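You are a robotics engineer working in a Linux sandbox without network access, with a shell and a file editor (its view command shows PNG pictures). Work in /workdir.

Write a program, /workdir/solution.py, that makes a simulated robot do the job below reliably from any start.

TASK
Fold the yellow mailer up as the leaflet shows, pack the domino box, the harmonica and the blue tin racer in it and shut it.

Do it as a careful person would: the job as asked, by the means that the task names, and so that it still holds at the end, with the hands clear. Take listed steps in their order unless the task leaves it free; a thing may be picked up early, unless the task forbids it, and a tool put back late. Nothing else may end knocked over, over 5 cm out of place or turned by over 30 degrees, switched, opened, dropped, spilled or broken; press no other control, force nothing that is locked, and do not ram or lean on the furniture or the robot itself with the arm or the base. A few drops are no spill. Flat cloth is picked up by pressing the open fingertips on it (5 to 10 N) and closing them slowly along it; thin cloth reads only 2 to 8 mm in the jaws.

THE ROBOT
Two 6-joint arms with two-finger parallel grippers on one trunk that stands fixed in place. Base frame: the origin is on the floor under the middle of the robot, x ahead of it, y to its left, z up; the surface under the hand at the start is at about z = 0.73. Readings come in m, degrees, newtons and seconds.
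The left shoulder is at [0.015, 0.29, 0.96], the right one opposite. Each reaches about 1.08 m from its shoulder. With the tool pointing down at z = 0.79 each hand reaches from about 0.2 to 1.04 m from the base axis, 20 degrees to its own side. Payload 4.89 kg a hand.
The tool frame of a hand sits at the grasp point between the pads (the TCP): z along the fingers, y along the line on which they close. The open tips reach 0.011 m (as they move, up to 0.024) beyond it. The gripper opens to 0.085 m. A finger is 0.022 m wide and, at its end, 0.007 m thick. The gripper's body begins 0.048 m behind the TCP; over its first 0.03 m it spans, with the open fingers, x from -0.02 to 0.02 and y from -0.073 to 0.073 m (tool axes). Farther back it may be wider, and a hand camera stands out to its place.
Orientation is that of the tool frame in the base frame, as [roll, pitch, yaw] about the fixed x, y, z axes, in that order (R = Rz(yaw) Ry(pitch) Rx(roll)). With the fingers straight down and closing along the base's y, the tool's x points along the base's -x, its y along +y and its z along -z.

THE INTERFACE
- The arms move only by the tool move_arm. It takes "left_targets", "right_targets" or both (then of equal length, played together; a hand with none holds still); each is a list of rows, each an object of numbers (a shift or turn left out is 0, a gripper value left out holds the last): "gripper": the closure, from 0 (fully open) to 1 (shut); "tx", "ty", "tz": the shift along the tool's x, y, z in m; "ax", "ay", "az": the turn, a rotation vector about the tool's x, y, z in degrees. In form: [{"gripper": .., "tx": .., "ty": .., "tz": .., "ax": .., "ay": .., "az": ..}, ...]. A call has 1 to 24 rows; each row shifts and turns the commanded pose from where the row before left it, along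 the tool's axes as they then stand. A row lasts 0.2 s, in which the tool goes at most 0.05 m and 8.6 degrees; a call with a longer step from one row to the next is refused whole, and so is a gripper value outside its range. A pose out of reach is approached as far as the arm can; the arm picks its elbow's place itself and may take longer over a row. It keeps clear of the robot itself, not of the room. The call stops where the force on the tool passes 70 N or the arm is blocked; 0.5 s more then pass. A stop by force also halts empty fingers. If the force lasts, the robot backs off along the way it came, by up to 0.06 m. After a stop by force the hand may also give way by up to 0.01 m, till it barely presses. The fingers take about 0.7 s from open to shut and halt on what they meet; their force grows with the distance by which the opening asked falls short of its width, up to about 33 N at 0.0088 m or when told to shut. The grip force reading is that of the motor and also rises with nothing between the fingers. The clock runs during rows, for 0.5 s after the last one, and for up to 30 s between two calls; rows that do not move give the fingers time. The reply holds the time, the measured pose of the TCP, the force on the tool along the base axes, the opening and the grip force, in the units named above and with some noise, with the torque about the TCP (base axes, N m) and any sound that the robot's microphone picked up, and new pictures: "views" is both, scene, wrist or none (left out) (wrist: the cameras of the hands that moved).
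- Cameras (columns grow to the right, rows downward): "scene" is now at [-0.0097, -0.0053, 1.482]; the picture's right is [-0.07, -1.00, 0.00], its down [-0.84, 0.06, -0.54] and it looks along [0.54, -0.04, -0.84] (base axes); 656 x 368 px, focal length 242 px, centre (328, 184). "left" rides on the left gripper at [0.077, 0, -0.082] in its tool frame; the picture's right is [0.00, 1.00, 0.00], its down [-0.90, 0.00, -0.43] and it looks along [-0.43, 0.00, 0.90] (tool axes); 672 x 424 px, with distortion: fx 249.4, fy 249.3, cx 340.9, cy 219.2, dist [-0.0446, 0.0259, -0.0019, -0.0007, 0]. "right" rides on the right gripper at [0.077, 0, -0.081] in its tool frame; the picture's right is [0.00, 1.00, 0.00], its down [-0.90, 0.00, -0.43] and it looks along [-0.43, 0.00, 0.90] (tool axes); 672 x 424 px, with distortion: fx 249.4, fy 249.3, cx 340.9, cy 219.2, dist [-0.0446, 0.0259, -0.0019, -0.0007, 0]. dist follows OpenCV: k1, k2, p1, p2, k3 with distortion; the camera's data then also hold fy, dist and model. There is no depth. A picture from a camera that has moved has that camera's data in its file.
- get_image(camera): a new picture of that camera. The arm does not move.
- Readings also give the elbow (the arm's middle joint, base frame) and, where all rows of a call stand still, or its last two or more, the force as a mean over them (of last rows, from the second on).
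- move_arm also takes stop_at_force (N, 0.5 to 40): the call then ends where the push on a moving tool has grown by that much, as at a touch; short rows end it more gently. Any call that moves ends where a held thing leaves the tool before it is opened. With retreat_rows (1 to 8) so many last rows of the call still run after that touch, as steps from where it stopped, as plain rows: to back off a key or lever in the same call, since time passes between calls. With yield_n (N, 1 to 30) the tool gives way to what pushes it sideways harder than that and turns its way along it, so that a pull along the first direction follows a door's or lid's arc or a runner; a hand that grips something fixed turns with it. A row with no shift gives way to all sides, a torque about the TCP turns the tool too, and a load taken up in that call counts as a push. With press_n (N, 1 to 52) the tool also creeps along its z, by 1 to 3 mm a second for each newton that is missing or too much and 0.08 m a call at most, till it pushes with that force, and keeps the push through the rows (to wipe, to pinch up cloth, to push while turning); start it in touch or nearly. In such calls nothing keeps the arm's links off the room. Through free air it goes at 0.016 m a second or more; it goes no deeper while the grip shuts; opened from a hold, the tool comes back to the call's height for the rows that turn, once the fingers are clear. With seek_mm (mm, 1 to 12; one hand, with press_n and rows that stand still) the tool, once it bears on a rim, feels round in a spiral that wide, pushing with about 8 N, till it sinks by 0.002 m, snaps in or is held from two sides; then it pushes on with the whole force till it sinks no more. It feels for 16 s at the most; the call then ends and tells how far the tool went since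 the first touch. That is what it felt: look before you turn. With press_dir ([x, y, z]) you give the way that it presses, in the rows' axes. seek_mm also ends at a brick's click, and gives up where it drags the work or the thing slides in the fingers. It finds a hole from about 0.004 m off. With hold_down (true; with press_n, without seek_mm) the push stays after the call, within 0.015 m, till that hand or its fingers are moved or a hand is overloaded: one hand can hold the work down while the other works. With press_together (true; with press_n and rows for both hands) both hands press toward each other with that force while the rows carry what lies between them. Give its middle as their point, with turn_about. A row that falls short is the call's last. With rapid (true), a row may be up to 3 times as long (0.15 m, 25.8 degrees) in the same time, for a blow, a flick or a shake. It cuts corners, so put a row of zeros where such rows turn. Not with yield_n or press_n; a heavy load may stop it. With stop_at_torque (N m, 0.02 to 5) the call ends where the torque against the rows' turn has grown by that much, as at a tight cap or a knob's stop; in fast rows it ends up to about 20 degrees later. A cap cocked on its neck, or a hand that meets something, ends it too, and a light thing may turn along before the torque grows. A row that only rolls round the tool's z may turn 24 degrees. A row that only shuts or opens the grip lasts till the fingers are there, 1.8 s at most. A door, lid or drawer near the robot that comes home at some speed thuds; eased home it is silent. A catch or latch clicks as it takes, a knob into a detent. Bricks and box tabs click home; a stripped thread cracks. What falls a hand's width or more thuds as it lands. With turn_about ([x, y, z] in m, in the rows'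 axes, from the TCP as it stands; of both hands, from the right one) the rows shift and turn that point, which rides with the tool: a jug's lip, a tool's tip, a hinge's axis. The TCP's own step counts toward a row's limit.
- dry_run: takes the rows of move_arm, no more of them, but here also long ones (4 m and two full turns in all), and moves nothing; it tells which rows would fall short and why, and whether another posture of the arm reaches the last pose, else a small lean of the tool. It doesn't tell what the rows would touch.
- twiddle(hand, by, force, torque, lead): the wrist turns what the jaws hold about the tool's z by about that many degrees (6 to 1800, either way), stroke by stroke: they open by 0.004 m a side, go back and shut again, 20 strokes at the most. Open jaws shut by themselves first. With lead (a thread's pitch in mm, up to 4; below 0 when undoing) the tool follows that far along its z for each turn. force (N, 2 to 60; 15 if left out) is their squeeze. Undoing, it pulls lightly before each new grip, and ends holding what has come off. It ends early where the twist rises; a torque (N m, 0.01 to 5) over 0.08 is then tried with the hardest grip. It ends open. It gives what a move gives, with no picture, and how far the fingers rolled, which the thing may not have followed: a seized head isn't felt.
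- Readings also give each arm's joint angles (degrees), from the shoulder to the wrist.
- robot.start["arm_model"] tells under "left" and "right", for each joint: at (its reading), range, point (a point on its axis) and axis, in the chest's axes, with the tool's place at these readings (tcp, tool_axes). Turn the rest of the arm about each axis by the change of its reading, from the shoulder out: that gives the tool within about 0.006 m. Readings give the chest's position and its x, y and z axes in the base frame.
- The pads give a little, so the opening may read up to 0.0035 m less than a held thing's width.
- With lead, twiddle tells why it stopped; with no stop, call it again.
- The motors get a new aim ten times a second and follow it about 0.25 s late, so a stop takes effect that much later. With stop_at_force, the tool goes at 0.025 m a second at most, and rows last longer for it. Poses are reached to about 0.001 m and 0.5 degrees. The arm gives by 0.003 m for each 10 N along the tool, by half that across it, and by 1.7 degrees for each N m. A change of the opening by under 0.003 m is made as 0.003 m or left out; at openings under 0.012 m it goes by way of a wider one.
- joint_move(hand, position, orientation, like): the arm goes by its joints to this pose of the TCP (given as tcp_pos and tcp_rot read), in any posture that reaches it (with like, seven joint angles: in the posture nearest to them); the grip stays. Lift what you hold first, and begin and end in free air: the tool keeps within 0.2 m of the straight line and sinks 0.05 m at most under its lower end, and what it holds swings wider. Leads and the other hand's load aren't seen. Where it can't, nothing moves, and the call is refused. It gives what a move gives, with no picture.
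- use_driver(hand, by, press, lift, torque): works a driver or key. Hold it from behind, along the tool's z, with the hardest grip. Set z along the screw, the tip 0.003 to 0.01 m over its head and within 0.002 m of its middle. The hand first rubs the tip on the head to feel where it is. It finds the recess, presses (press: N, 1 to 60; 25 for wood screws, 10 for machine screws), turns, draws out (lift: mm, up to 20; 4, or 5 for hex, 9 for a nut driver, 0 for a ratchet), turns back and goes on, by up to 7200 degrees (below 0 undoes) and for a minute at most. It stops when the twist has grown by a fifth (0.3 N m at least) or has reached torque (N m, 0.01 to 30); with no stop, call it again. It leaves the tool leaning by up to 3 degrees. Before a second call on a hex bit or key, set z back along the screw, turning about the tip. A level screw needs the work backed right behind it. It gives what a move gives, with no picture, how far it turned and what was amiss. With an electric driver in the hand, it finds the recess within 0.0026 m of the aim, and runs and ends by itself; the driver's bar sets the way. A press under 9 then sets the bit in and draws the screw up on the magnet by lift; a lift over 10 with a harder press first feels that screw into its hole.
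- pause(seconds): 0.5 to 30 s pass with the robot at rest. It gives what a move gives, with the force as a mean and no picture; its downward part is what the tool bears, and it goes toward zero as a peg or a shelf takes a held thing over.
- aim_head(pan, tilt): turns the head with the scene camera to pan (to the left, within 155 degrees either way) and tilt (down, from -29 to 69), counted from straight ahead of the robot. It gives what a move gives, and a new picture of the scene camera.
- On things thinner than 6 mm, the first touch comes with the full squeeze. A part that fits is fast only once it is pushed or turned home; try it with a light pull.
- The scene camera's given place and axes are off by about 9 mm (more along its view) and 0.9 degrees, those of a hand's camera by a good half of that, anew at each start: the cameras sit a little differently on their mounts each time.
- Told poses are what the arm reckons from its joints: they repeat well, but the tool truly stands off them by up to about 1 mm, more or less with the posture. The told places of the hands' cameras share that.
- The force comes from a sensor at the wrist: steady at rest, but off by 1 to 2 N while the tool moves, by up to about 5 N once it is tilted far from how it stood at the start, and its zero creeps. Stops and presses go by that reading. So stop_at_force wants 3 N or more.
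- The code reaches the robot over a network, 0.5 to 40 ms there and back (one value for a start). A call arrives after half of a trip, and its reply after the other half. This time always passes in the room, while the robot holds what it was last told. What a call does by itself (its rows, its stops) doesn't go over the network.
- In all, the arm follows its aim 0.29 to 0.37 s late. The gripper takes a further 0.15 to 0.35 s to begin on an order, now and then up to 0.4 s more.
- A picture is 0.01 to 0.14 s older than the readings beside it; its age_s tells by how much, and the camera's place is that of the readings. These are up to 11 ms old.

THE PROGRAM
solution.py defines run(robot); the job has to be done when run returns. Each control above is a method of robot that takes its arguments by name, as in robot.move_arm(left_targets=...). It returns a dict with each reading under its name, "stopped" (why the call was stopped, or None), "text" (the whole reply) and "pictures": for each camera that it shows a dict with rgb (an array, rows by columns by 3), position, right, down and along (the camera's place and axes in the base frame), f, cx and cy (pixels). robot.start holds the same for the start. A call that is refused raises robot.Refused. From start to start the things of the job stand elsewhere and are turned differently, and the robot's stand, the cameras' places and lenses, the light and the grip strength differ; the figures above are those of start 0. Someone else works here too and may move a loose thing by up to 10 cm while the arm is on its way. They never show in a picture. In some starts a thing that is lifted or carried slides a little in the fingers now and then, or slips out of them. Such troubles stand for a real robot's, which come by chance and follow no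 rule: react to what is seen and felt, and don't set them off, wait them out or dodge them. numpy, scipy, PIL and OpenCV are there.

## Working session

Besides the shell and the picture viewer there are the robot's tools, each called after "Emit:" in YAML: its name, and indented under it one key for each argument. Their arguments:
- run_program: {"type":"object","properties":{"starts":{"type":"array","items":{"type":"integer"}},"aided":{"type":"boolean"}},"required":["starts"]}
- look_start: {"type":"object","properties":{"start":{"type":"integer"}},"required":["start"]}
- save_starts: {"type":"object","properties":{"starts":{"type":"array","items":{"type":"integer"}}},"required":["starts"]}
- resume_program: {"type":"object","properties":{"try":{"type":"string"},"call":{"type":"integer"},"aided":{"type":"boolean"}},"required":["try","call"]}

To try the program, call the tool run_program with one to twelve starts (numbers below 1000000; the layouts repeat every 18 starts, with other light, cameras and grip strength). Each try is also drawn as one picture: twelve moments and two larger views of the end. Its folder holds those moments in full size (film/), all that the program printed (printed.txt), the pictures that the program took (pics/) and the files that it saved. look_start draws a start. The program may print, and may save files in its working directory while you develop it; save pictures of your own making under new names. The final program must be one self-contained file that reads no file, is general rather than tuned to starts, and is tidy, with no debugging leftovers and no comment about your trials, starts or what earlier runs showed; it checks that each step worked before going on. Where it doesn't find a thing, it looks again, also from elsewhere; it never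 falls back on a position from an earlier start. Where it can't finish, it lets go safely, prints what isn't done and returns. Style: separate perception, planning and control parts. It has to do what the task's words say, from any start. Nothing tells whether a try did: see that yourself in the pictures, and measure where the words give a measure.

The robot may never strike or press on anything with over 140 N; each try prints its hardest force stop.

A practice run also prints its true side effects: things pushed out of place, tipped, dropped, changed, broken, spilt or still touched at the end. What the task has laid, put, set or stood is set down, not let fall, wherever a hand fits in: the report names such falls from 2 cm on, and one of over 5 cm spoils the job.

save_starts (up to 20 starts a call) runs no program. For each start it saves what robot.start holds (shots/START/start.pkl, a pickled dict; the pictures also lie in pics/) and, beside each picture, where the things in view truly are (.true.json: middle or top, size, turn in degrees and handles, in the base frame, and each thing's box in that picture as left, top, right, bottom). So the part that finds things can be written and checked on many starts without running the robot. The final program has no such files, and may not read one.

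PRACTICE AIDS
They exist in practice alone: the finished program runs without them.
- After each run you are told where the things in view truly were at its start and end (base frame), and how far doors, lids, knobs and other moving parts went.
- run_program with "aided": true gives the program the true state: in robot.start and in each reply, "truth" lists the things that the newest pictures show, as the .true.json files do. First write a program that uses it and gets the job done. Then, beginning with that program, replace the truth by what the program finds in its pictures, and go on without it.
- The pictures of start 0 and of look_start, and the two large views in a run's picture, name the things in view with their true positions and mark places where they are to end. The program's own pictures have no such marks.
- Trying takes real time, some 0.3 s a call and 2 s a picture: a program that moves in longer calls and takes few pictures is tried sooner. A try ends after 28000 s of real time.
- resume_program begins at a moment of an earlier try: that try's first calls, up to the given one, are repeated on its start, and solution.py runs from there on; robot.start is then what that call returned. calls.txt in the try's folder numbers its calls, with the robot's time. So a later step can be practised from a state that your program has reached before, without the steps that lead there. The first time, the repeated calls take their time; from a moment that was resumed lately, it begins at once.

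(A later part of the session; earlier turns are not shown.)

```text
truly, parts that move: yellow mailer left lid wing turns from 90 (shut) to 0 (open) degrees: 0 at the start, 0 to 0.4 on the way, 0.3 at the end; yellow mailer left back ear turns from 90 (shut) to 0 (open) degrees: 0 at the start, -73.3 to 153 on the way, 89.5 at the end; yellow mailer lid turns from 90 (shut) to 0 (open) degrees: -0 at the start, -83.4 to 5.5 on the way, -45.1 at the end; yellow mailer back wall turns from 90 (shut) to 0 (open) degrees: -0 at the start, -0.1 to 159.6 on the way, 89.1 at the end; yellow mailer tuck flap turns from 90 (shut) to 0 (open) degrees: -0 at the start, -31.7 to 90.4 on the way, 4.5 at the end; yellow mailer left outer wall turns from 90 (shut) to 0 (open) degrees: 0 at the start, -0.1 to 90.4 on the way, 89.6 at the end; yellow mailer left wall top turns from 90 (shut) to 0 (open) degrees: 0 at the start, -2.9 to 91.8 on the way, 90.5 at the end; yellow mailer left inner wall turns from 90 (shut) to 0 (open) degrees: 0 at the start, 0 to 128.3 on the way, 88.9 at the end
packing the harmonica: it slipped from the fingers
packing the harmonica: it is not to be seen
packing the harmonica: it is not to be seen
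packing the harmonica: it is not to be seen
packing the harmonica: it is not to be seen
packing the harmonica: it is not to be seen
Not done: packing the harmonica, packing the racer, packing the domino box, checking the contents, the right wing, the left wing, the tuck flap, shutting the lid

start 103: the program ran to its end; ended at 833 s after 437 calls; force stops 0; side effects: none; picture: runs/062_start103/film.png
truly, at the start (base frame, m): yellow mailer middle [0.406, 0.19, 0.731], turned -68.0 degrees; domino box middle [0.477, -0.202, 0.748], turned -64.0 degrees; yellow mailer inside top [0.409, 0.192, 0.733], turned -68.0 degrees; harmonica middle [0.634, -0.137, 0.748], turned -63.0 degrees; blue tin racer middle [0.56, -0.167, 0.748], turned -73.0 degrees; yellow mailer tuck flap middle [0.661, 0.293, 0.731], turned to -0.0 degrees (shut 90.0, open 0.0); yellow mailer lid middle [0.579, 0.26, 0.731], turned to -0.0 degrees (shut 90.0, open 0.0); yellow mailer left lid wing middle [0.536, 0.368, 0.731], turned to 0.0 degrees (shut 90.0, open 0.0); yellow mailer right lid wing middle [0.623, 0.153, 0.731], turned to 0.0 degrees (shut 90.0, open 0.0); yellow mailer back wall middle [0.493, 0.226, 0.731], turned to -0.0 degrees (shut 90.0, open 0.0); posting board middle [0.542, -0.175, 0.734], turned -67.0 degrees; yellow mailer left back ear middle [0.444, 0.343, 0.731], turned to 0.0 degrees (shut 90.0, open 0.0); yellow mailer right back ear middle [0.539, 0.107, 0.731], turned to 0.0 degrees (shut 90.0, open 0.0); mailer leaflet middle [0.9, 0.06, 0.863], turned -104.0 degrees; yellow mailer left outer wall middle [0.355, 0.317, 0.731], turned to 0.0 degrees (shut 90.0, open 0.0); yellow mailer left wall top middle [0.342, 0.35, 0.731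], turned to 0.0 degrees (shut 90.0, open 0.0)
truly, at the end (base frame, m): yellow mailer right wall top middle [0.424, 0.099, 0.797], turned to 89.5 degrees (shut 90.0, open 0.0); yellow mailer left wall top middle [0.421, 0.3, 0.797], turned to 89.3 degrees (shut 90.0, open 0.0); yellow mailer right lid wing middle [0.424, 0.107, 0.771], turned to 89.1 degrees (shut 90.0, open 0.0); yellow mailer right outer wall middle [0.424, 0.096, 0.764], turned to 89.6 degrees (shut 90.0, open 0.0); yellow mailer left lid wing middle [0.421, 0.292, 0.771], turned to 89.1 degrees (shut 90.0, open 0.0); yellow mailer left outer wall middle [0.421, 0.303, 0.764], turned to 89.6 degrees (shut 90.0, open 0.0); yellow mailer right inner wall middle [0.424, 0.103, 0.765], turned to 89.9 degrees (shut 90.0, open 0.0); yellow mailer left inner wall middle [0.421, 0.296, 0.765], turned to 90.1 degrees (shut 90.0, open 0.0); yellow mailer lid middle [0.423, 0.199, 0.795], turned to 90.6 degrees (shut 90.0, open 0.0); yellow mailer back wall middle [0.483, 0.2, 0.764], turned to 90.9 degrees (shut 90.0, open 0.0); yellow mailer tuck flap middle [0.363, 0.199, 0.764], turned to 89.0 degrees (shut 90.0, open 0.0); yellow mailer front wall middle [0.36, 0.198, 0.764], turned to 89.4 degrees (shut 90.0, open 0.0); posting board middle [0.542, -0.175, 0.734], turned -67.0 degrees; mailer leaflet middle [0.9, 0.06, 0.863], turned -104.0 degrees
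truly, parts that move: yellow mailer tuck flap turns from 90 (shut) to 0 (open) degrees: -0 at the start, -31.4 to 106.7 on the way, 89 at the end; yellow mailer lid turns from 90 (shut) to 0 (open) degrees: -0 at the start, -82.2 to 90.6 on the way, 90.6 at the end; yellow mailer left lid wing turns from 90 (shut) to 0 (open) degrees: 0 at the start, 0 to 147.5 on the way, 89.1 at the end; yellow mailer right lid wing turns from 90 (shut) to 0 (open) degrees: 0 at the start, -3.2 to 147.1 on the way, 89.1 at the end; yellow mailer back wall turns from 90 (shut) to 0 (open) degrees: -0 at the start, -0.1 to 159.5 on the way, 90.9 at the end; yellow mailer left back ear turns from 90 (shut) to 0 (open) degrees: 0 at the start, -73 to 153.5 on the way, 89.6 at the end; yellow mailer right back ear turns from 90 (shut) to 0 (open) degrees: 0 at the start, -73 to 154 on the way, 89.6 at the end; yellow mailer left outer wall turns from 90 (shut) to 0 (open) degrees: 0 at the start, -0.1 to 90.4 on the way, 89.6 at the end
The mailer is folded, packed and shut.

start 104: the program ran to its end; ended at 822 s after 425 calls; force stops 0; side effects: none; picture: runs/062_start104/film.png
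truly, at the start (base frame, m): yellow mailer middle [0.44, 0.213, 0.731], turned -91.0 degrees; domino box middle [0.547, -0.209, 0.748], turned -55.0 degrees; yellow mailer inside top [0.444, 0.213, 0.733], turned -91.0 degrees; harmonica middle [0.692, -0.12, 0.748], turned -54.0 degrees; blue tin racer middle [0.624, -0.162, 0.748], turned -64.0 degrees; mailer leaflet middle [0.902, 0.213, 0.863], turned -85.0 degrees; yellow mailer tuck flap middle [0.715, 0.21, 0.731], turned to -0.0 degrees (shut 90.0, open 0.0); posting board middle [0.607, -0.173, 0.734], turned -58.0 degrees; yellow mailer left lid wing middle [0.628, 0.327, 0.731], turned to 0.0 degrees (shut 90.0, open 0.0); yellow mailer lid middle [0.626, 0.211, 0.731], turned to -0.0 degrees (shut 90.0, open 0.0); yellow mailer left back ear middle [0.534, 0.339, 0.731], turned to 0.0 degrees (shut 90.0, open 0.0); yellow mailer back wall middle [0.534, 0.212, 0.731], turned to -0.0 degrees (shut 90.0, open 0.0); yellow mailer right lid wing middle [0.626, 0.094, 0.731], turned to 0.0 degrees (shut 90.0, open 0.0); yellow mailer right back ear middle [0.531, 0.084, 0.731], turned to 0.0 degrees (shut 90.0, open 0.0); yellow mailer left outer wall middle [0.441, 0.349, 0.731], turned to 0.0 degrees (shut 90.0, open 0.0); yellow mailer left wall top middle [0.442, 0.384, 0.731], turned to 0.0 degrees (shut 90.0, open 0.0)
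truly, at the end (base frame, m): yellow mailer left wall top middle [0.445, 0.311, 0.797], turned to 89.5 degrees (shut 90.0, open 0.0); yellow mailer right wall top middle [0.447, 0.111, 0.797], turned to 89.6 degrees (shut 90.0, open 0.0); yellow mailer left lid wing middle [0.445, 0.303, 0.771], turned to 89.1 degrees (shut 90.0, open 0.0); yellow mailer right lid wing middle [0.448, 0.118, 0.771], turned to 89.1 degrees (shut 90.0, open 0.0); yellow mailer left outer wall middle [0.445, 0.314, 0.764], turned to 89.6 degrees (shut 90.0, open 0.0); yellow mailer right outer wall middle [0.448, 0.107, 0.764], turned to 89.6 degrees (shut 90.0, open 0.0); yellow mailer left inner wall middle [0.445, 0.307, 0.765], turned to 89.8 degrees (shut 90.0, open 0.0); yellow mailer right inner wall middle [0.447, 0.115, 0.765], turned to 89.8 degrees (shut 90.0, open 0.0); yellow mailer lid middle [0.447, 0.211, 0.795], turned to 90.2 degrees (shut 90.0, open 0.0); yellow mailer back wall middle [0.507, 0.212, 0.764], turned to 90.9 degrees (shut 90.0, open 0.0); yellow mailer tuck flap middle [0.387, 0.21, 0.765], turned to 89.4 degrees (shut 90.0, open 0.0); yellow mailer front wall middle [0.384, 0.21, 0.764], turned to 89.4 degrees (shut 90.0, open 0.0); posting board middle [0.607, -0.173, 0.734], turned -58.0 degrees
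truly, parts that move: yellow mailer tuck flap turns from 90 (shut) to 0 (open) degrees: -0 at the start, -31.3 to 108.3 on the way, 89.4 at the end; yellow mailer left lid wing turns from 90 (shut) to 0 (open) degrees: 0 at the start, 0 to 147.2 on the way, 89.1 at the end; yellow mailer lid turns from 90 (shut) to 0 (open) degrees: -0 at the start, -82.6 to 90.2 on the way, 90.2 at the end; yellow mailer left back ear turns from 90 (shut) to 0 (open) degrees: 0 at the start, -70.8 to 152.8 on the way, 89.6 at the end; yellow mailer back wall turns from 90 (shut) to 0 (open) degrees: -0 at the start, -0.1 to 158.8 on the way, 90.9 at the end; yellow mailer right lid wing turns from 90 (shut) to 0 (open) degrees: 0 at the start, -3.9 to 146.9 on the way, 89.1 at the end; yellow mailer right back ear turns from 90 (shut) to 0 (open) degrees: 0 at the start, -70.8 to 153.5 on the way, 89.6 at the end; yellow mailer left outer wall turns from 90 (shut) to 0 (open) degrees: 0 at the start, -0.1 to 90.4 on the way, 89.6 at the end
The mailer is folded, packed and shut.

start 105: the program ran to its end; ended at 697 s after 368 calls; force stops 1, the hardest at 70 N; side effects: none; picture: runs/062_start105/film.png
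truly, at the start (base frame, m): yellow mailer middle [0.346, 0.202, 0.731], turned -74.0 degrees; domino box middle [0.497, -0.097, 0.748], turned 111.0 degrees; yellow mailer inside top [0.35, 0.203, 0.733], turned -74.0 degrees; harmonica middle [0.335, -0.149, 0.748], turned 112.0 degrees; blue tin racer middle [0.411, -0.124, 0.748], turned 102.0 degrees; yellow mailer left lid wing middle [0.495, 0.365, 0.731], turned to 0.0 degrees (shut 90.0, open 0.0); yellow mailer tuck flap middle [0.611, 0.277, 0.731], turned to -0.0 degrees (shut 90.0, open 0.0); yellow mailer lid middle [0.526, 0.253, 0.731], turned to -0.0 degrees (shut 90.0, open 0.0); yellow mailer left back ear middle [0.401, 0.35, 0.731], turned to 0.0 degrees (shut 90.0, open 0.0); yellow mailer back wall middle [0.437, 0.228, 0.731], turned to -0.0 degrees (shut 90.0, open 0.0); posting board middle [0.43, -0.118, 0.734], turned 108.0 degrees; yellow mailer right lid wing middle [0.558, 0.141, 0.731], turned to 0.0 degrees (shut 90.0, open 0.0); yellow mailer left outer wall middle [0.309, 0.333, 0.731], turned to 0.0 degrees (shut 90.0, open 0.0); yellow mailer left wall top middle [0.3, 0.368, 0.731], turned to 0.0 degrees (shut 90.0, open 0.0); yellow mailer left inner wall middle [0.29, 0.402, 0.731], turned to 0.0 degrees (shut 90.0, open 0.0); yellow mailer right inner wall middle [0.402, 0.003, 0.731], turned to 0.0 degrees (shut 90.0, open 0.0)
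truly, at the end (base frame, m): yellow mailer middle [0.409, 0.261, 0.731], turned -85.0 degrees; domino box middle [0.497, -0.097, 0.748], turned 111.0 degrees; yellow mailer inside top [0.413, 0.262, 0.733], turned -85.0 degrees; blue tin racer middle [0.411, -0.124, 0.748], turned 102.0 degrees; yellow mailer lid middle [0.514, 0.271, 0.839], turned to -44.5 degrees (shut 90.0, open 0.0); yellow mailer tuck flap middle [0.575, 0.277, 0.903], turned to 4.6 degrees (shut 90.0, open 0.0); yellow mailer left lid wing middle [0.504, 0.387, 0.839], turned to 0.3 degrees (shut 90.0, open 0.0); yellow mailer right lid wing middle [0.526, 0.156, 0.839], turned to -1.2 degrees (shut 90.0, open 0.0); yellow mailer back wall middle [0.471, 0.267, 0.764], turned to 89.1 degrees (shut 90.0, open 0.0); yellow mailer left wall top middle [0.4, 0.361, 0.797], turned to 83.4 degrees (shut 90.0, open 0.0); yellow mailer right wall top middle [0.419, 0.162, 0.796], turned to 91.3 degrees (shut 90.0, open 0.0); yellow mailer left inner wall middle [0.401, 0.357, 0.765], turned to 96.0 degrees (shut 90.0, open 0.0); yellow mailer right back ear middle [0.453, 0.165, 0.763], turned to 89.5 degrees (shut 90.0, open 0.0); yellow mailer front wall middle [0.348, 0.256, 0.764], turned to 89.3 degrees (shut 90.0, open 0.0); yellow mailer right inner wall middle [0.418, 0.165, 0.764], turned to 88.0 degrees (shut 90.0, open 0.0); yellow mailer left outer wall middle [0.4, 0.365, 0.764], turned to 89.6 degrees (shut 90.0, open 0.0)
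truly, parts that move: yellow mailer left lid wing turns from 90 (shut) to 0 (open) degrees: 0 at the start, 0 to 0.5 on the way, 0.3 at the end; yellow mailer tuck flap turns from 90 (shut) to 0 (open) degrees: -0 at the start, -31.5 to 89.8 on the way, 4.6 at the end; yellow mailer lid turns from 90 (shut) to 0 (open) degrees: -0 at the start, -83.2 to 5.9 on the way, -44.5 at the end; yellow mailer left back ear turns from 90 (shut) to 0 (open) degrees: 0 at the start, -73.2 to 152.8 on the way, 89.5 at the end; yellow mailer back wall turns from 90 (shut) to 0 (open) degrees: -0 at the start, -0.1 to 159.5 on the way, 89.1 at the end; yellow mailer right lid wing turns from 90 (shut) to 0 (open) degrees: 0 at the start, -3.7 to 0.5 on the way, -1.2 at the end; yellow mailer left outer wall turns from 90 (shut) to 0 (open) degrees: 0 at the start, -0.1 to 90.5 on the way, 89.6 at the end; yellow mailer left wall top turns from 90 (shut) to 0 (open) degrees: 0 at the start, -3.1 to 84.9 on the way, 83.4 at the end
the left side wall: stopped in row 3 (left hand): the force on the tool passed its limit at 70 N (the readings are from after the stop); the commanded pose is now the measured one
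packing the harmonica: it is not to be seen
packing the harmonica: it is not to be seen
packing the harmonica: it is not to be seen
packing the harmonica: it is not to be seen
packing the harmonica: it is not to be seen
packing the harmonica: it is not to be seen
Not done: packing the harmonica, packing the racer, packing the domino box, checking the contents, the right wing, the left wing, the tuck flap, shutting the lid

start 106: the program ran to its end; ended at 901 s after 490 calls; force stops 0; side effects: none; picture: runs/062_start106/film.png
truly, at the start (base frame, m): yellow mailer middle [0.69, 0.215, 0.731], turned -130.0 degrees; domino box middle [0.478, -0.085, 0.748], turned -144.0 degrees; yellow mailer inside top [0.694, 0.212, 0.733], turned -130.0 degrees; harmonica middle [0.572, -0.226, 0.748], turned -143.0 degrees; blue tin racer middle [0.528, -0.16, 0.748], turned -153.0 degrees; posting board middle [0.516, -0.143, 0.734], turned -147.0 degrees; yellow mailer front wall middle [0.618, 0.275, 0.731], turned to 0.0 degrees (shut 90.0, open 0.0); yellow mailer right front ear middle [0.538, 0.176, 0.731], turned to -0.0 degrees (shut 90.0, open 0.0); yellow mailer right outer wall middle [0.604, 0.11, 0.731], turned to 0.0 degrees (shut 90.0, open 0.0); yellow mailer left front ear middle [0.701, 0.372, 0.731], turned to -0.0 degrees (shut 90.0, open 0.0); yellow mailer right wall top middle [0.581, 0.083, 0.731], turned to 0.0 degrees (shut 90.0, open 0.0); yellow mailer right inner wall middle [0.558, 0.056, 0.731], turned to 0.0 degrees (shut 90.0, open 0.0); yellow mailer left outer wall middle [0.777, 0.32, 0.731], turned to 0.0 degrees (shut 90.0, open 0.0); yellow mailer back wall middle [0.763, 0.155, 0.731], turned to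 -0.0 degrees (shut 90.0, open 0.0); yellow mailer right back ear middle [0.68, 0.058, 0.731], turned to 0.0 degrees (shut 90.0, open 0.0); yellow mailer left wall top middle [0.8, 0.347, 0.731], turned to 0.0 degrees (shut 90.0, open 0.0)
truly, at the end (base frame, m): yellow mailer left wall top middle [0.588, 0.204, 0.797], turned to 88.3 degrees (shut 90.0, open 0.0); yellow mailer right wall top middle [0.67, 0.021, 0.797], turned to 89.6 degrees (shut 90.0, open 0.0); yellow mailer left lid wing middle [0.592, 0.197, 0.771], turned to 89.1 degrees (shut 90.0, open 0.0); yellow mailer left outer wall middle [0.587, 0.207, 0.764], turned to 89.6 degrees (shut 90.0, open 0.0); yellow mailer right lid wing middle [0.667, 0.029, 0.77], turned to 89.1 degrees (shut 90.0, open 0.0); yellow mailer left inner wall middle [0.59, 0.201, 0.765], turned to 91.1 degrees (shut 90.0, open 0.0); yellow mailer right outer wall middle [0.671, 0.018, 0.764], turned to 89.6 degrees (shut 90.0, open 0.0); yellow mailer right inner wall middle [0.669, 0.025, 0.765], turned to 89.8 degrees (shut 90.0, open 0.0); yellow mailer lid middle [0.63, 0.113, 0.795], turned to 90.8 degrees (shut 90.0, open 0.0); yellow mailer back wall middle [0.685, 0.138, 0.764], turned to 90.9 degrees (shut 90.0, open 0.0); yellow mailer tuck flap middle [0.575, 0.089, 0.764], turned to 88.8 degrees (shut 90.0, open 0.0); yellow mailer front wall middle [0.573, 0.087, 0.764], turned to 89.5 degrees (shut 90.0, open 0.0); posting board middle [0.516, -0.143, 0.734], turned -147.0 degrees; mailer leaflet middle [0.969, -0.27, 0.863], turned -124.0 degrees
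truly, parts that move: yellow mailer front wall turns from 90 (shut) to 0 (open) degrees: 0 at the start, 0 to 159.1 on the way, 89.5 at the end; yellow mailer right front ear turns from 90 (shut) to 0 (open) degrees: -0 at the start, -70.7 to 154.2 on the way, 89.5 at the end; yellow mailer right outer wall turns from 90 (shut) to 0 (open) degrees: 0 at the start, 0 to 90.5 on the way, 89.6 at the end; yellow mailer left front ear turns from 90 (shut) to 0 (open) degrees: -0 at the start, -70.7 to 154.3 on the way, 89.5 at the end; yellow mailer right wall top turns from 90 (shut) to 0 (open) degrees: 0 at the start, -3 to 91.9 on the way, 89.6 at the end; yellow mailer right inner wall turns from 90 (shut) to 0 (open) degrees: 0 at the start, 0 to 137.5 on the way, 89.8 at the end; yellow mailer left outer wall turns from 90 (shut) to 0 (open) degrees: 0 at the start, -1.6 to 90.5 on the way, 89.6 at the end; yellow mailer back wall turns from 90 (shut) to 0 (open) degrees: -0 at the start, -0.1 to 158.8 on the way, 90.9 at the end
packing the racer: the fingers shut on nothing
The mailer is folded, packed and shut.

start 107: the program ran to its end; ended at 857 s after 457 calls; force stops 0; side effects: none; picture: runs/062_start107/film.png
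truly, at the start (base frame, m): yellow mailer middle [0.417, 0.101, 0.731], turned -89.0 degrees; domino box middle [0.452, -0.212, 0.748], turned -88.0 degrees; yellow mailer inside top [0.421, 0.101, 0.733], turned -89.0 degrees; harmonica middle [0.622, -0.214, 0.748], turned -87.0 degrees; blue tin racer middle [0.542, -0.213, 0.748], turned -97.0 degrees; yellow mailer back wall middle [0.511, 0.102, 0.731], turned to -0.0 degrees (shut 90.0, open 0.0); yellow mailer left back ear middle [0.507, 0.23, 0.731], turned to 0.0 degrees (shut 90.0, open 0.0); yellow mailer lid middle [0.603, 0.104, 0.731], turned to -0.0 degrees (shut 90.0, open 0.0); yellow mailer left lid wing middle [0.602, 0.22, 0.731], turned to 0.0 degrees (shut 90.0, open 0.0); posting board middle [0.522, -0.213, 0.734], turned -91.0 degrees; yellow mailer left outer wall middle [0.415, 0.237, 0.731], turned to 0.0 degrees (shut 90.0, open 0.0); yellow mailer tuck flap middle [0.692, 0.105, 0.731], turned to -0.0 degrees (shut 90.0, open 0.0); yellow mailer left wall top middle [0.414, 0.273, 0.731], turned to 0.0 degrees (shut 90.0, open 0.0); yellow mailer right lid wing middle [0.606, -0.012, 0.731], turned to 0.0 degrees (shut 90.0, open 0.0); yellow mailer right back ear middle [0.511, -0.025, 0.731], turned to 0.0 degrees (shut 90.0, open 0.0); yellow mailer left inner wall middle [0.414, 0.308, 0.731], turned to 0.0 degrees (shut 90.0, open 0.0)
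truly, at the end (base frame, m): yellow mailer left wall top middle [0.43, 0.254, 0.797], turned to 90.0 degrees (shut 90.0, open 0.0); yellow mailer right wall top middle [0.418, 0.054, 0.797], turned to 89.5 degrees (shut 90.0, open 0.0); yellow mailer left lid wing middle [0.43, 0.246, 0.77], turned to 89.1 degrees (shut 90.0, open 0.0); yellow mailer left outer wall middle [0.43, 0.258, 0.764], turned to 89.6 degrees (shut 90.0, open 0.0); yellow mailer right lid wing middle [0.419, 0.062, 0.77], turned to 89.1 degrees (shut 90.0, open 0.0); yellow mailer left inner wall middle [0.429, 0.25, 0.765], turned to 89.4 degrees (shut 90.0, open 0.0); yellow mailer right outer wall middle [0.418, 0.051, 0.764], turned to 89.6 degrees (shut 90.0, open 0.0); yellow mailer right inner wall middle [0.419, 0.058, 0.765], turned to 89.9 degrees (shut 90.0, open 0.0); yellow mailer right front ear middle [0.384, 0.056, 0.763], turned to 89.5 degrees (shut 90.0, open 0.0); yellow mailer lid middle [0.424, 0.154, 0.794], turned to 91.2 degrees (shut 90.0, open 0.0); yellow mailer back wall middle [0.485, 0.151, 0.764], turned to 91.0 degrees (shut 90.0, open 0.0); yellow mailer tuck flap middle [0.365, 0.158, 0.763], turned to 88.4 degrees (shut 90.0, open 0.0); yellow mailer front wall middle [0.362, 0.158, 0.764], turned to 89.3 degrees (shut 90.0, open 0.0); posting board middle [0.522, -0.213, 0.734], turned -91.0 degrees; mailer leaflet middle [0.829, -0.02, 0.863], turned -95.0 degrees; buggy body middle [0.55, 0.711, 0.746], turned -90.0 degrees
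truly, parts that move: yellow mailer back wall turns from 90 (shut) to 0 (open) degrees: -0 at the start, -0.1 to 159.8 on the way, 91 at the end; yellow mailer left back ear turns from 90 (shut) to 0 (open) degrees: 0 at the start, -74 to 152.9 on the way, 89.6 at the end; yellow mailer lid turns from 90 (shut) to 0 (open) degrees: -0 at the start, -82.6 to 91.2 on the way, 91.2 at the end; yellow mailer left lid wing turns from 90 (shut) to 0 (open) degrees: 0 at the start, 0 to 147.1 on the way, 89.1 at the end; yellow mailer left outer wall turns from 90 (shut) to 0 (open) degrees: 0 at the start, -0.1 to 90.4 on the way, 89.6 at the end; yellow mailer tuck flap turns from 90 (shut) to 0 (open) degrees: -0 at the start, -32.2 to 106.9 on the way, 88.4 at the end; yellow mailer left wall top turns from 90 (shut) to 0 (open) degrees: 0 at the start, -3.5 to 92.2 on the way, 90 at the end; yellow mailer right lid wing turns from 90 (shut) to 0 (open) degrees: 0 at the start, -3.5 to 146.5 on the way, 89.1 at the end
packing the domino box: the fingers shut on nothing
The mailer is folded, packed and shut.

start 108: the program ran to its end; ended at 902 s after 472 calls; force stops 0; side effects: none; picture: runs/062_start108/film.png
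truly, at the start (base frame, m): yellow mailer middle [0.379, 0.152, 0.731], turned -102.0 degrees; domino box middle [0.635, -0.277, 0.748], turned 74.0 degrees; yellow mailer inside top [0.383, 0.151, 0.733], turned -102.0 degrees; harmonica middle [0.475, -0.221, 0.748], turned 75.0 degrees; blue tin racer middle [0.55, -0.247, 0.748], turned 65.0 degrees; posting board middle [0.569, -0.254, 0.734], turned 71.0 degrees; yellow mailer lid middle [0.561, 0.112, 0.731], turned to -0.0 degrees (shut 90.0, open 0.0); yellow mailer back wall middle [0.471, 0.132, 0.731], turned to -0.0 degrees (shut 90.0, open 0.0); yellow mailer left lid wing middle [0.586, 0.225, 0.731], turned to 0.0 degrees (shut 90.0, open 0.0); yellow mailer tuck flap middle [0.648, 0.093, 0.731], turned to -0.0 degrees (shut 90.0, open 0.0); yellow mailer left back ear middle [0.497, 0.256, 0.731], turned to 0.0 degrees (shut 90.0, open 0.0); yellow mailer right lid wing middle [0.537, -0.002, 0.731], turned to 0.0 degrees (shut 90.0, open 0.0); yellow mailer right back ear middle [0.442, 0.007, 0.731], turned to 0.0 degrees (shut 90.0, open 0.0); yellow mailer left outer wall middle [0.408, 0.285, 0.731], turned to 0.0 degrees (shut 90.0, open 0.0); mailer leaflet middle [0.843, 0.21, 0.863], turned -107.0 degrees; yellow mailer right inner wall middle [0.334, -0.051, 0.731], turned to 0.0 degrees (shut 90.0, open 0.0)
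truly, at the end (base frame, m): yellow mailer left wall top middle [0.415, 0.228, 0.797], turned to 90.3 degrees (shut 90.0, open 0.0); yellow mailer right wall top middle [0.382, 0.03, 0.797], turned to 90.0 degrees (shut 90.0, open 0.0); yellow mailer left lid wing middle [0.414, 0.22, 0.771], turned to 89.0 degrees (shut 90.0, open 0.0); yellow mailer left outer wall middle [0.415, 0.231, 0.764], turned to 89.6 degrees (shut 90.0, open 0.0); yellow mailer right lid wing middle [0.384, 0.038, 0.771], turned to 89.1 degrees (shut 90.0, open 0.0); yellow mailer right outer wall middle [0.382, 0.027, 0.764], turned to 89.6 degrees (shut 90.0, open 0.0); yellow mailer left inner wall middle [0.414, 0.224, 0.764], turned to 89.1 degrees (shut 90.0, open 0.0); yellow mailer right inner wall middle [0.383, 0.034, 0.765], turned to 89.4 degrees (shut 90.0, open 0.0); yellow mailer lid middle [0.399, 0.129, 0.795], turned to 90.0 degrees (shut 90.0, open 0.0); yellow mailer back wall middle [0.459, 0.119, 0.764], turned to 90.9 degrees (shut 90.0, open 0.0); yellow mailer tuck flap middle [0.34, 0.139, 0.765], turned to 89.6 degrees (shut 90.0, open 0.0); yellow mailer front wall middle [0.337, 0.139, 0.764], turned to 89.4 degrees (shut 90.0, open 0.0); posting board middle [0.569, -0.254, 0.734], turned 71.0 degrees; mailer leaflet middle [0.843, 0.21, 0.863], turned -107.0 degrees
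truly, parts that move: yellow mailer lid turns from 90 (shut) to 0 (open) degrees: -0 at the start, -82.4 to 90 on the way, 90 at the end; yellow mailer back wall turns from 90 (shut) to 0 (open) degrees: -0 at the start, -0.1 to 159 on the way, 90.9 at the end; yellow mailer left lid wing turns from 90 (shut) to 0 (open) degrees: 0 at the start, 0 to 146.8 on the way, 89 at the end; yellow mailer tuck flap turns from 90 (shut) to 0 (open) degrees: -0 at the start, -31.8 to 108 on the way, 89.6 at the end; yellow mailer left back ear turns from 90 (shut) to 0 (open) degrees: 0 at the start, -71.4 to 153.8 on the way, 89.6 at the end; yellow mailer right lid wing turns from 90 (shut) to 0 (open) degrees: 0 at the start, -3.6 to 146.8 on the way, 89.1 at the end; yellow mailer right back ear turns from 90 (shut) to 0 (open) degrees: 0 at the start, -71.4 to 154.7 on the way, 89.6 at the end; yellow mailer left outer wall turns from 90 (shut) to 0 (open) degrees: 0 at the start, -0.1 to 90.7 on the way, 89.6 at the end
The mailer is folded, packed and shut.

start 109: the program ran to its end; ended at 836 s after 445 calls; force stops 0; side effects: none; picture: runs/062_start109/film.png
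truly, at the start (base frame, m): yellow mailer middle [0.379, 0.093, 0.731], turned -67.0 degrees; domino box middle [0.343, -0.237, 0.748], turned -109.0 degrees; yellow mailer inside top [0.382, 0.095, 0.733], turned -67.0 degrees; harmonica middle [0.501, -0.3, 0.748], turned -108.0 degrees; blue tin racer middle [0.427, -0.27, 0.748], turned -118.0 degrees; yellow mailer right lid wing middle [0.597, 0.061, 0.731], turned to 0.0 degrees (shut 90.0, open 0.0); yellow mailer lid middle [0.55, 0.168, 0.731], turned to -0.0 degrees (shut 90.0, open 0.0); yellow mailer right back ear middle [0.514, 0.013, 0.731], turned to 0.0 degrees (shut 90.0, open 0.0); yellow mailer back wall middle [0.465, 0.131, 0.731], turned to -0.0 degrees (shut 90.0, open 0.0); yellow mailer tuck flap middle [0.631, 0.203, 0.731], turned to -0.0 degrees (shut 90.0, open 0.0); yellow mailer right outer wall middle [0.433, -0.031, 0.731], turned to 0.0 degrees (shut 90.0, open 0.0); yellow mailer right wall top middle [0.447, -0.064, 0.731], turned to 0.0 degrees (shut 90.0, open 0.0); yellow mailer left lid wing middle [0.504, 0.275, 0.731], turned to 0.0 degrees (shut 90.0, open 0.0); yellow mailer right inner wall middle [0.461, -0.097, 0.731], turned to 0.0 degrees (shut 90.0, open 0.0); yellow mailer left back ear middle [0.413, 0.247, 0.731], turned to 0.0 degrees (shut 90.0, open 0.0); yellow mailer right front ear middle [0.344, -0.06, 0.731], turned to -0.0 degrees (shut 90.0, open 0.0)
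truly, at the end (base frame, m): yellow mailer left wall top middle [0.448, 0.225, 0.797], turned to 90.0 degrees (shut 90.0, open 0.0); yellow mailer right wall top middle [0.46, 0.025, 0.797], turned to 89.9 degrees (shut 90.0, open 0.0); yellow mailer left lid wing middle [0.449, 0.217, 0.77], turned to 89.1 degrees (shut 90.0, open 0.0); yellow mailer left outer wall middle [0.447, 0.228, 0.764], turned to 89.6 degrees (shut 90.0, open 0.0); yellow mailer right lid wing middle [0.459, 0.033, 0.77], turned to 89.1 degrees (shut 90.0, open 0.0); yellow mailer right outer wall middle [0.46, 0.022, 0.764], turned to 89.6 degrees (shut 90.0, open 0.0); yellow mailer left inner wall middle [0.448, 0.221, 0.765], turned to 89.3 degrees (shut 90.0, open 0.0); yellow mailer right inner wall middle [0.459, 0.029, 0.765], turned to 89.5 degrees (shut 90.0, open 0.0); yellow mailer right front ear middle [0.425, 0.023, 0.763], turned to 89.5 degrees (shut 90.0, open 0.0); yellow mailer lid middle [0.454, 0.125, 0.794], turned to 90.9 degrees (shut 90.0, open 0.0); yellow mailer back wall middle [0.514, 0.129, 0.764], turned to 91.1 degrees (shut 90.0, open 0.0); yellow mailer tuck flap middle [0.395, 0.122, 0.763], turned to 88.7 degrees (shut 90.0, open 0.0); yellow mailer front wall middle [0.392, 0.121, 0.764], turned to 89.3 degrees (shut 90.0, open 0.0); posting board middle [0.408, -0.263, 0.734], turned -112.0 degrees; mailer leaflet middle [0.877, -0.059, 0.863], turned -94.0 degrees; buggy body middle [0.55, 0.711, 0.746], turned -90.0 degrees
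truly, parts that move: yellow mailer right lid wing turns from 90 (shut) to 0 (open) degrees: 0 at the start, -3.6 to 146.9 on the way, 89.1 at the end; yellow mailer lid turns from 90 (shut) to 0 (open) degrees: -0 at the start, -82.6 to 90.9 on the way, 90.9 at the end; yellow mailer right back ear turns from 90 (shut) to 0 (open) degrees: 0 at the start, -72.8 to 152.8 on the way, 89.6 at the end; yellow mailer back wall turns from 90 (shut) to 0 (open) degrees: -0 at the start, -0.1 to 159.4 on the way, 91.1 at the end; yellow mailer tuck flap turns from 90 (shut) to 0 (open) degrees: -0 at the start, -32 to 106.9 on the way, 88.7 at the end; yellow mailer right outer wall turns from 90 (shut) to 0 (open) degrees: 0 at the start, -1.3 to 90.5 on the way, 89.6 at the end; yellow mailer right wall top turns from 90 (shut) to 0 (open) degrees: 0 at the start, -3 to 92.2 on the way, 89.9 at the end; yellow mailer left lid wing turns from 90 (shut) to 0 (open) degrees: 0 at the start, 0 to 147.9 on the way, 89.1 at the end
The mailer is folded, packed and shut.
```

```bash
cd /workdir; ls; wc -l src/*.py; ls runs | tail -30; cat src/c_things.py
```

```text
__pycache__
last.sh
lg.sh
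lib0.py
lib1.py
mk.sh
pics
res.sh
runs
shots
solution.py
src
src_v1
start0
tmp
   97 src/a_base.py
   77 src/b_model.py
  209 src/c_see.py
   94 src/c_things.py
  352 src/d_plan.py
  165 src/e_control.py
  319 src/f_moves.py
  386 src/g_job.py
   81 src/y_dev.py
    4 src/z_run.py
 1784 total
055_start34
055_start35
056_start57
056_start60
056_start61
056_start62
056_start65
056_start66
056_start70
057_start57
058_start57
059_start28
059_start42
059_start57
059_start65
060_start57
061_start28
061_start42
061_start57
061_start65
062_start100
062_start101
062_start102
062_start103
062_start104
062_start105
062_start106
062_start107
062_start108
062_start109


# ---------------------------------------------------------------- perception: the things to pack

BLUE, PALE, RED, DARK = range(4)

# A thing has a length, a width, a width where it is gripped, a place along U in the box and a lane that it has to stay
# in there, a height at which its marks are seen, marks, and the least score that counts as a match. A mark is a patch
# (its offset across, length, width) that has more of a feature than what lies on each side of it, by about the
# contrast given. Bare metal has a dark end, which tells it from white paper.
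Thing = namedtuple('Thing', 'name length width grip slot lane top marks least metal')
THINGS = (Thing('harmonica', 102, 28, 28, -60, (-88, -33), 17, [(PALE, 0, 100, 26, 0.13)], 0.58, True),
          Thing('racer', 85, 36, 24, 59, (32, 88), 14, [(BLUE, 0, 81, 23, 0.6)], 0.32, False),
          Thing('domino box', 96, 50, 50, -2, (-88, 88), 20,
                [(PALE, -10.5, 38, 19, 0.16), (RED, 12, 78, 11, 0.025)], 0.44, False))
BOARD = 8.0


def features(rgb):
    red, green, blue = rgb.transpose(2, 0, 1)
    total = red + green + blue + 12
    return (np.clip(((blue - red) / total - 0.05) / 0.1, 0, 1), -np.sqrt(np.ptp(rgb, axis=2) / total + 0.01),
            np.clip((red - green) / total, 0, 1), -np.log(total))


def square(count, step):
    span = np.arange(-count, count + 1) * step
    return np.stack(np.meshgrid(span, span, 0, indexing='ij'), -1)[:, :, 0]


def likeness(images, thing, yaw, step):
    """For each place, how well all sides of a thing's marks stand out if it lies there at a yaw: up to about 1."""
    def patch(u, v, length, width):
        inside = np.clip(0.5 - np.maximum(abs(along - u) - length / 2, abs(across - v) - width / 2) / step, 0, 1)
        return np.float32(inside / inside.sum())

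    def contrast(feature, usual, inner, outer):
        return np.tanh(cv2.matchTemplate(images[feature], patch(*inner) - patch(*outer), cv2.TM_CCORR) / usual)

    along, across, _ = np.moveaxis(square(int(62 / step), step) @ turn(W, yaw), -1, 0)
    sides, shade = [], [1]
    for feature, v, length, width, usual in thing.marks:
        for end in (-1, 1):
            half, tip = end * length / 4, end * length / 2
            sides += [contrast(feature, usual, (half, v, length / 2, width), (half, v + flank, length / 2, 6))
                      for flank in (-width / 2 - 4, width / 2 + 4)]
            sides.append(contrast(feature, usual, (tip - 8 * end, v, 16, width), (tip + 4 * end, v, 6, width)))
    if thing.metal:
        shade = [np.maximum(*[contrast(DARK, 0.4, (tip, 0, 9, thing.width), (tip, flank, 9, 6)) for flank in (-21, 21)])
                 for tip in (-46, 46)]
    return (np.min(sides, 0) + np.mean(sides, 0)) / 2 - 0.6 * np.clip(0.3 - np.max(shade, 0), 0, 0.5)


def spot(view, thing, centre, radius, step, yaws, allowed=lambda places: True):
    """The best match of a thing that lies at the centre's height within a radius of it: its frame and its score."""
    rim = int(62 / step)
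    places = centre + square(int(radius / step) + rim, step)
    pixels = view.project(places + W * thing.top).astype(np.float32)
    images = features(cv2.remap(view.rgb, pixels, None, cv2.INTER_LINEAR, borderMode=cv2.BORDER_REPLICATE))
    places, pixels = places[rim:-rim, rim:-rim], pixels[rim:-rim, rim:-rim]
    scores = np.array([likeness(images, thing, yaw, step) for yaw in yaws])
    scores *= view.shows(pixels, 10) & (np.linalg.norm(places - centre, axis=-1) <= radius) & allowed(places)
    best, *at = np.unravel_index(scores.argmax(), scores.shape)
    x, y, z = places[tuple(at)]
    return Frame(x, y, yaws[best], z), scores.max()


def find_thing(view, thing, centre, radius, allowed):
    """The frame of a thing within a radius of a centre, or None."""
    coarse = spot(view, thing, centre, radius, 4 if radius > 150 else 3, np.arange(0, 360, 10), allowed)[0]
    place, score = spot(view, thing, coarse.origin, 7, 1, coarse.yaw + np.arange(-8, 8.1, 2))
    return place if score > thing.least else None


def place_by_end(view, thing, place, way):
    """A thing's frame from where yellow card begins beyond the end that points a way; metal mirrors the lid at the other."""
    along, steps = place.axes[:, 0] * np.sign(place.axes[:, 0] @ way), np.arange(-20, 21)
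    beyond = sample(view.yellow, view.project(place.origin + W * thing.top + along * (thing.length / 2 + steps[:, None]))) > 0.5
    if along @ way < 0.7 or beyond[0] or not beyond.any():
        return place
    x, y, z = place.origin + along * (steps[beyond.argmax()] - 1.5)
    return Frame(x, y, place.yaw, z)


def corners(thing, place, margin=0.0):
    return place.to_base([((thing.length / 2 + margin) * u, (thing.width / 2 + margin) * v, 0) for u in (-1, 1) for v in (-1, 1)])


def ground(view, thing, place):
    """A thing's frame at the height of what it lies on, which is the mat if it is green all round and else the board."""
    green = sample(np.float32(view.green), view.project(corners(thing, place, 5))).mean()
    top, height = place.origin + W * thing.top, TABLE + (0 if green > 0.4 else BOARD)
    x, y, _ = top + (view.position - top) * (height + thing.top - top[2]) / (view.position - top)[2]
    return Frame(x, y, place.yaw, height)
```

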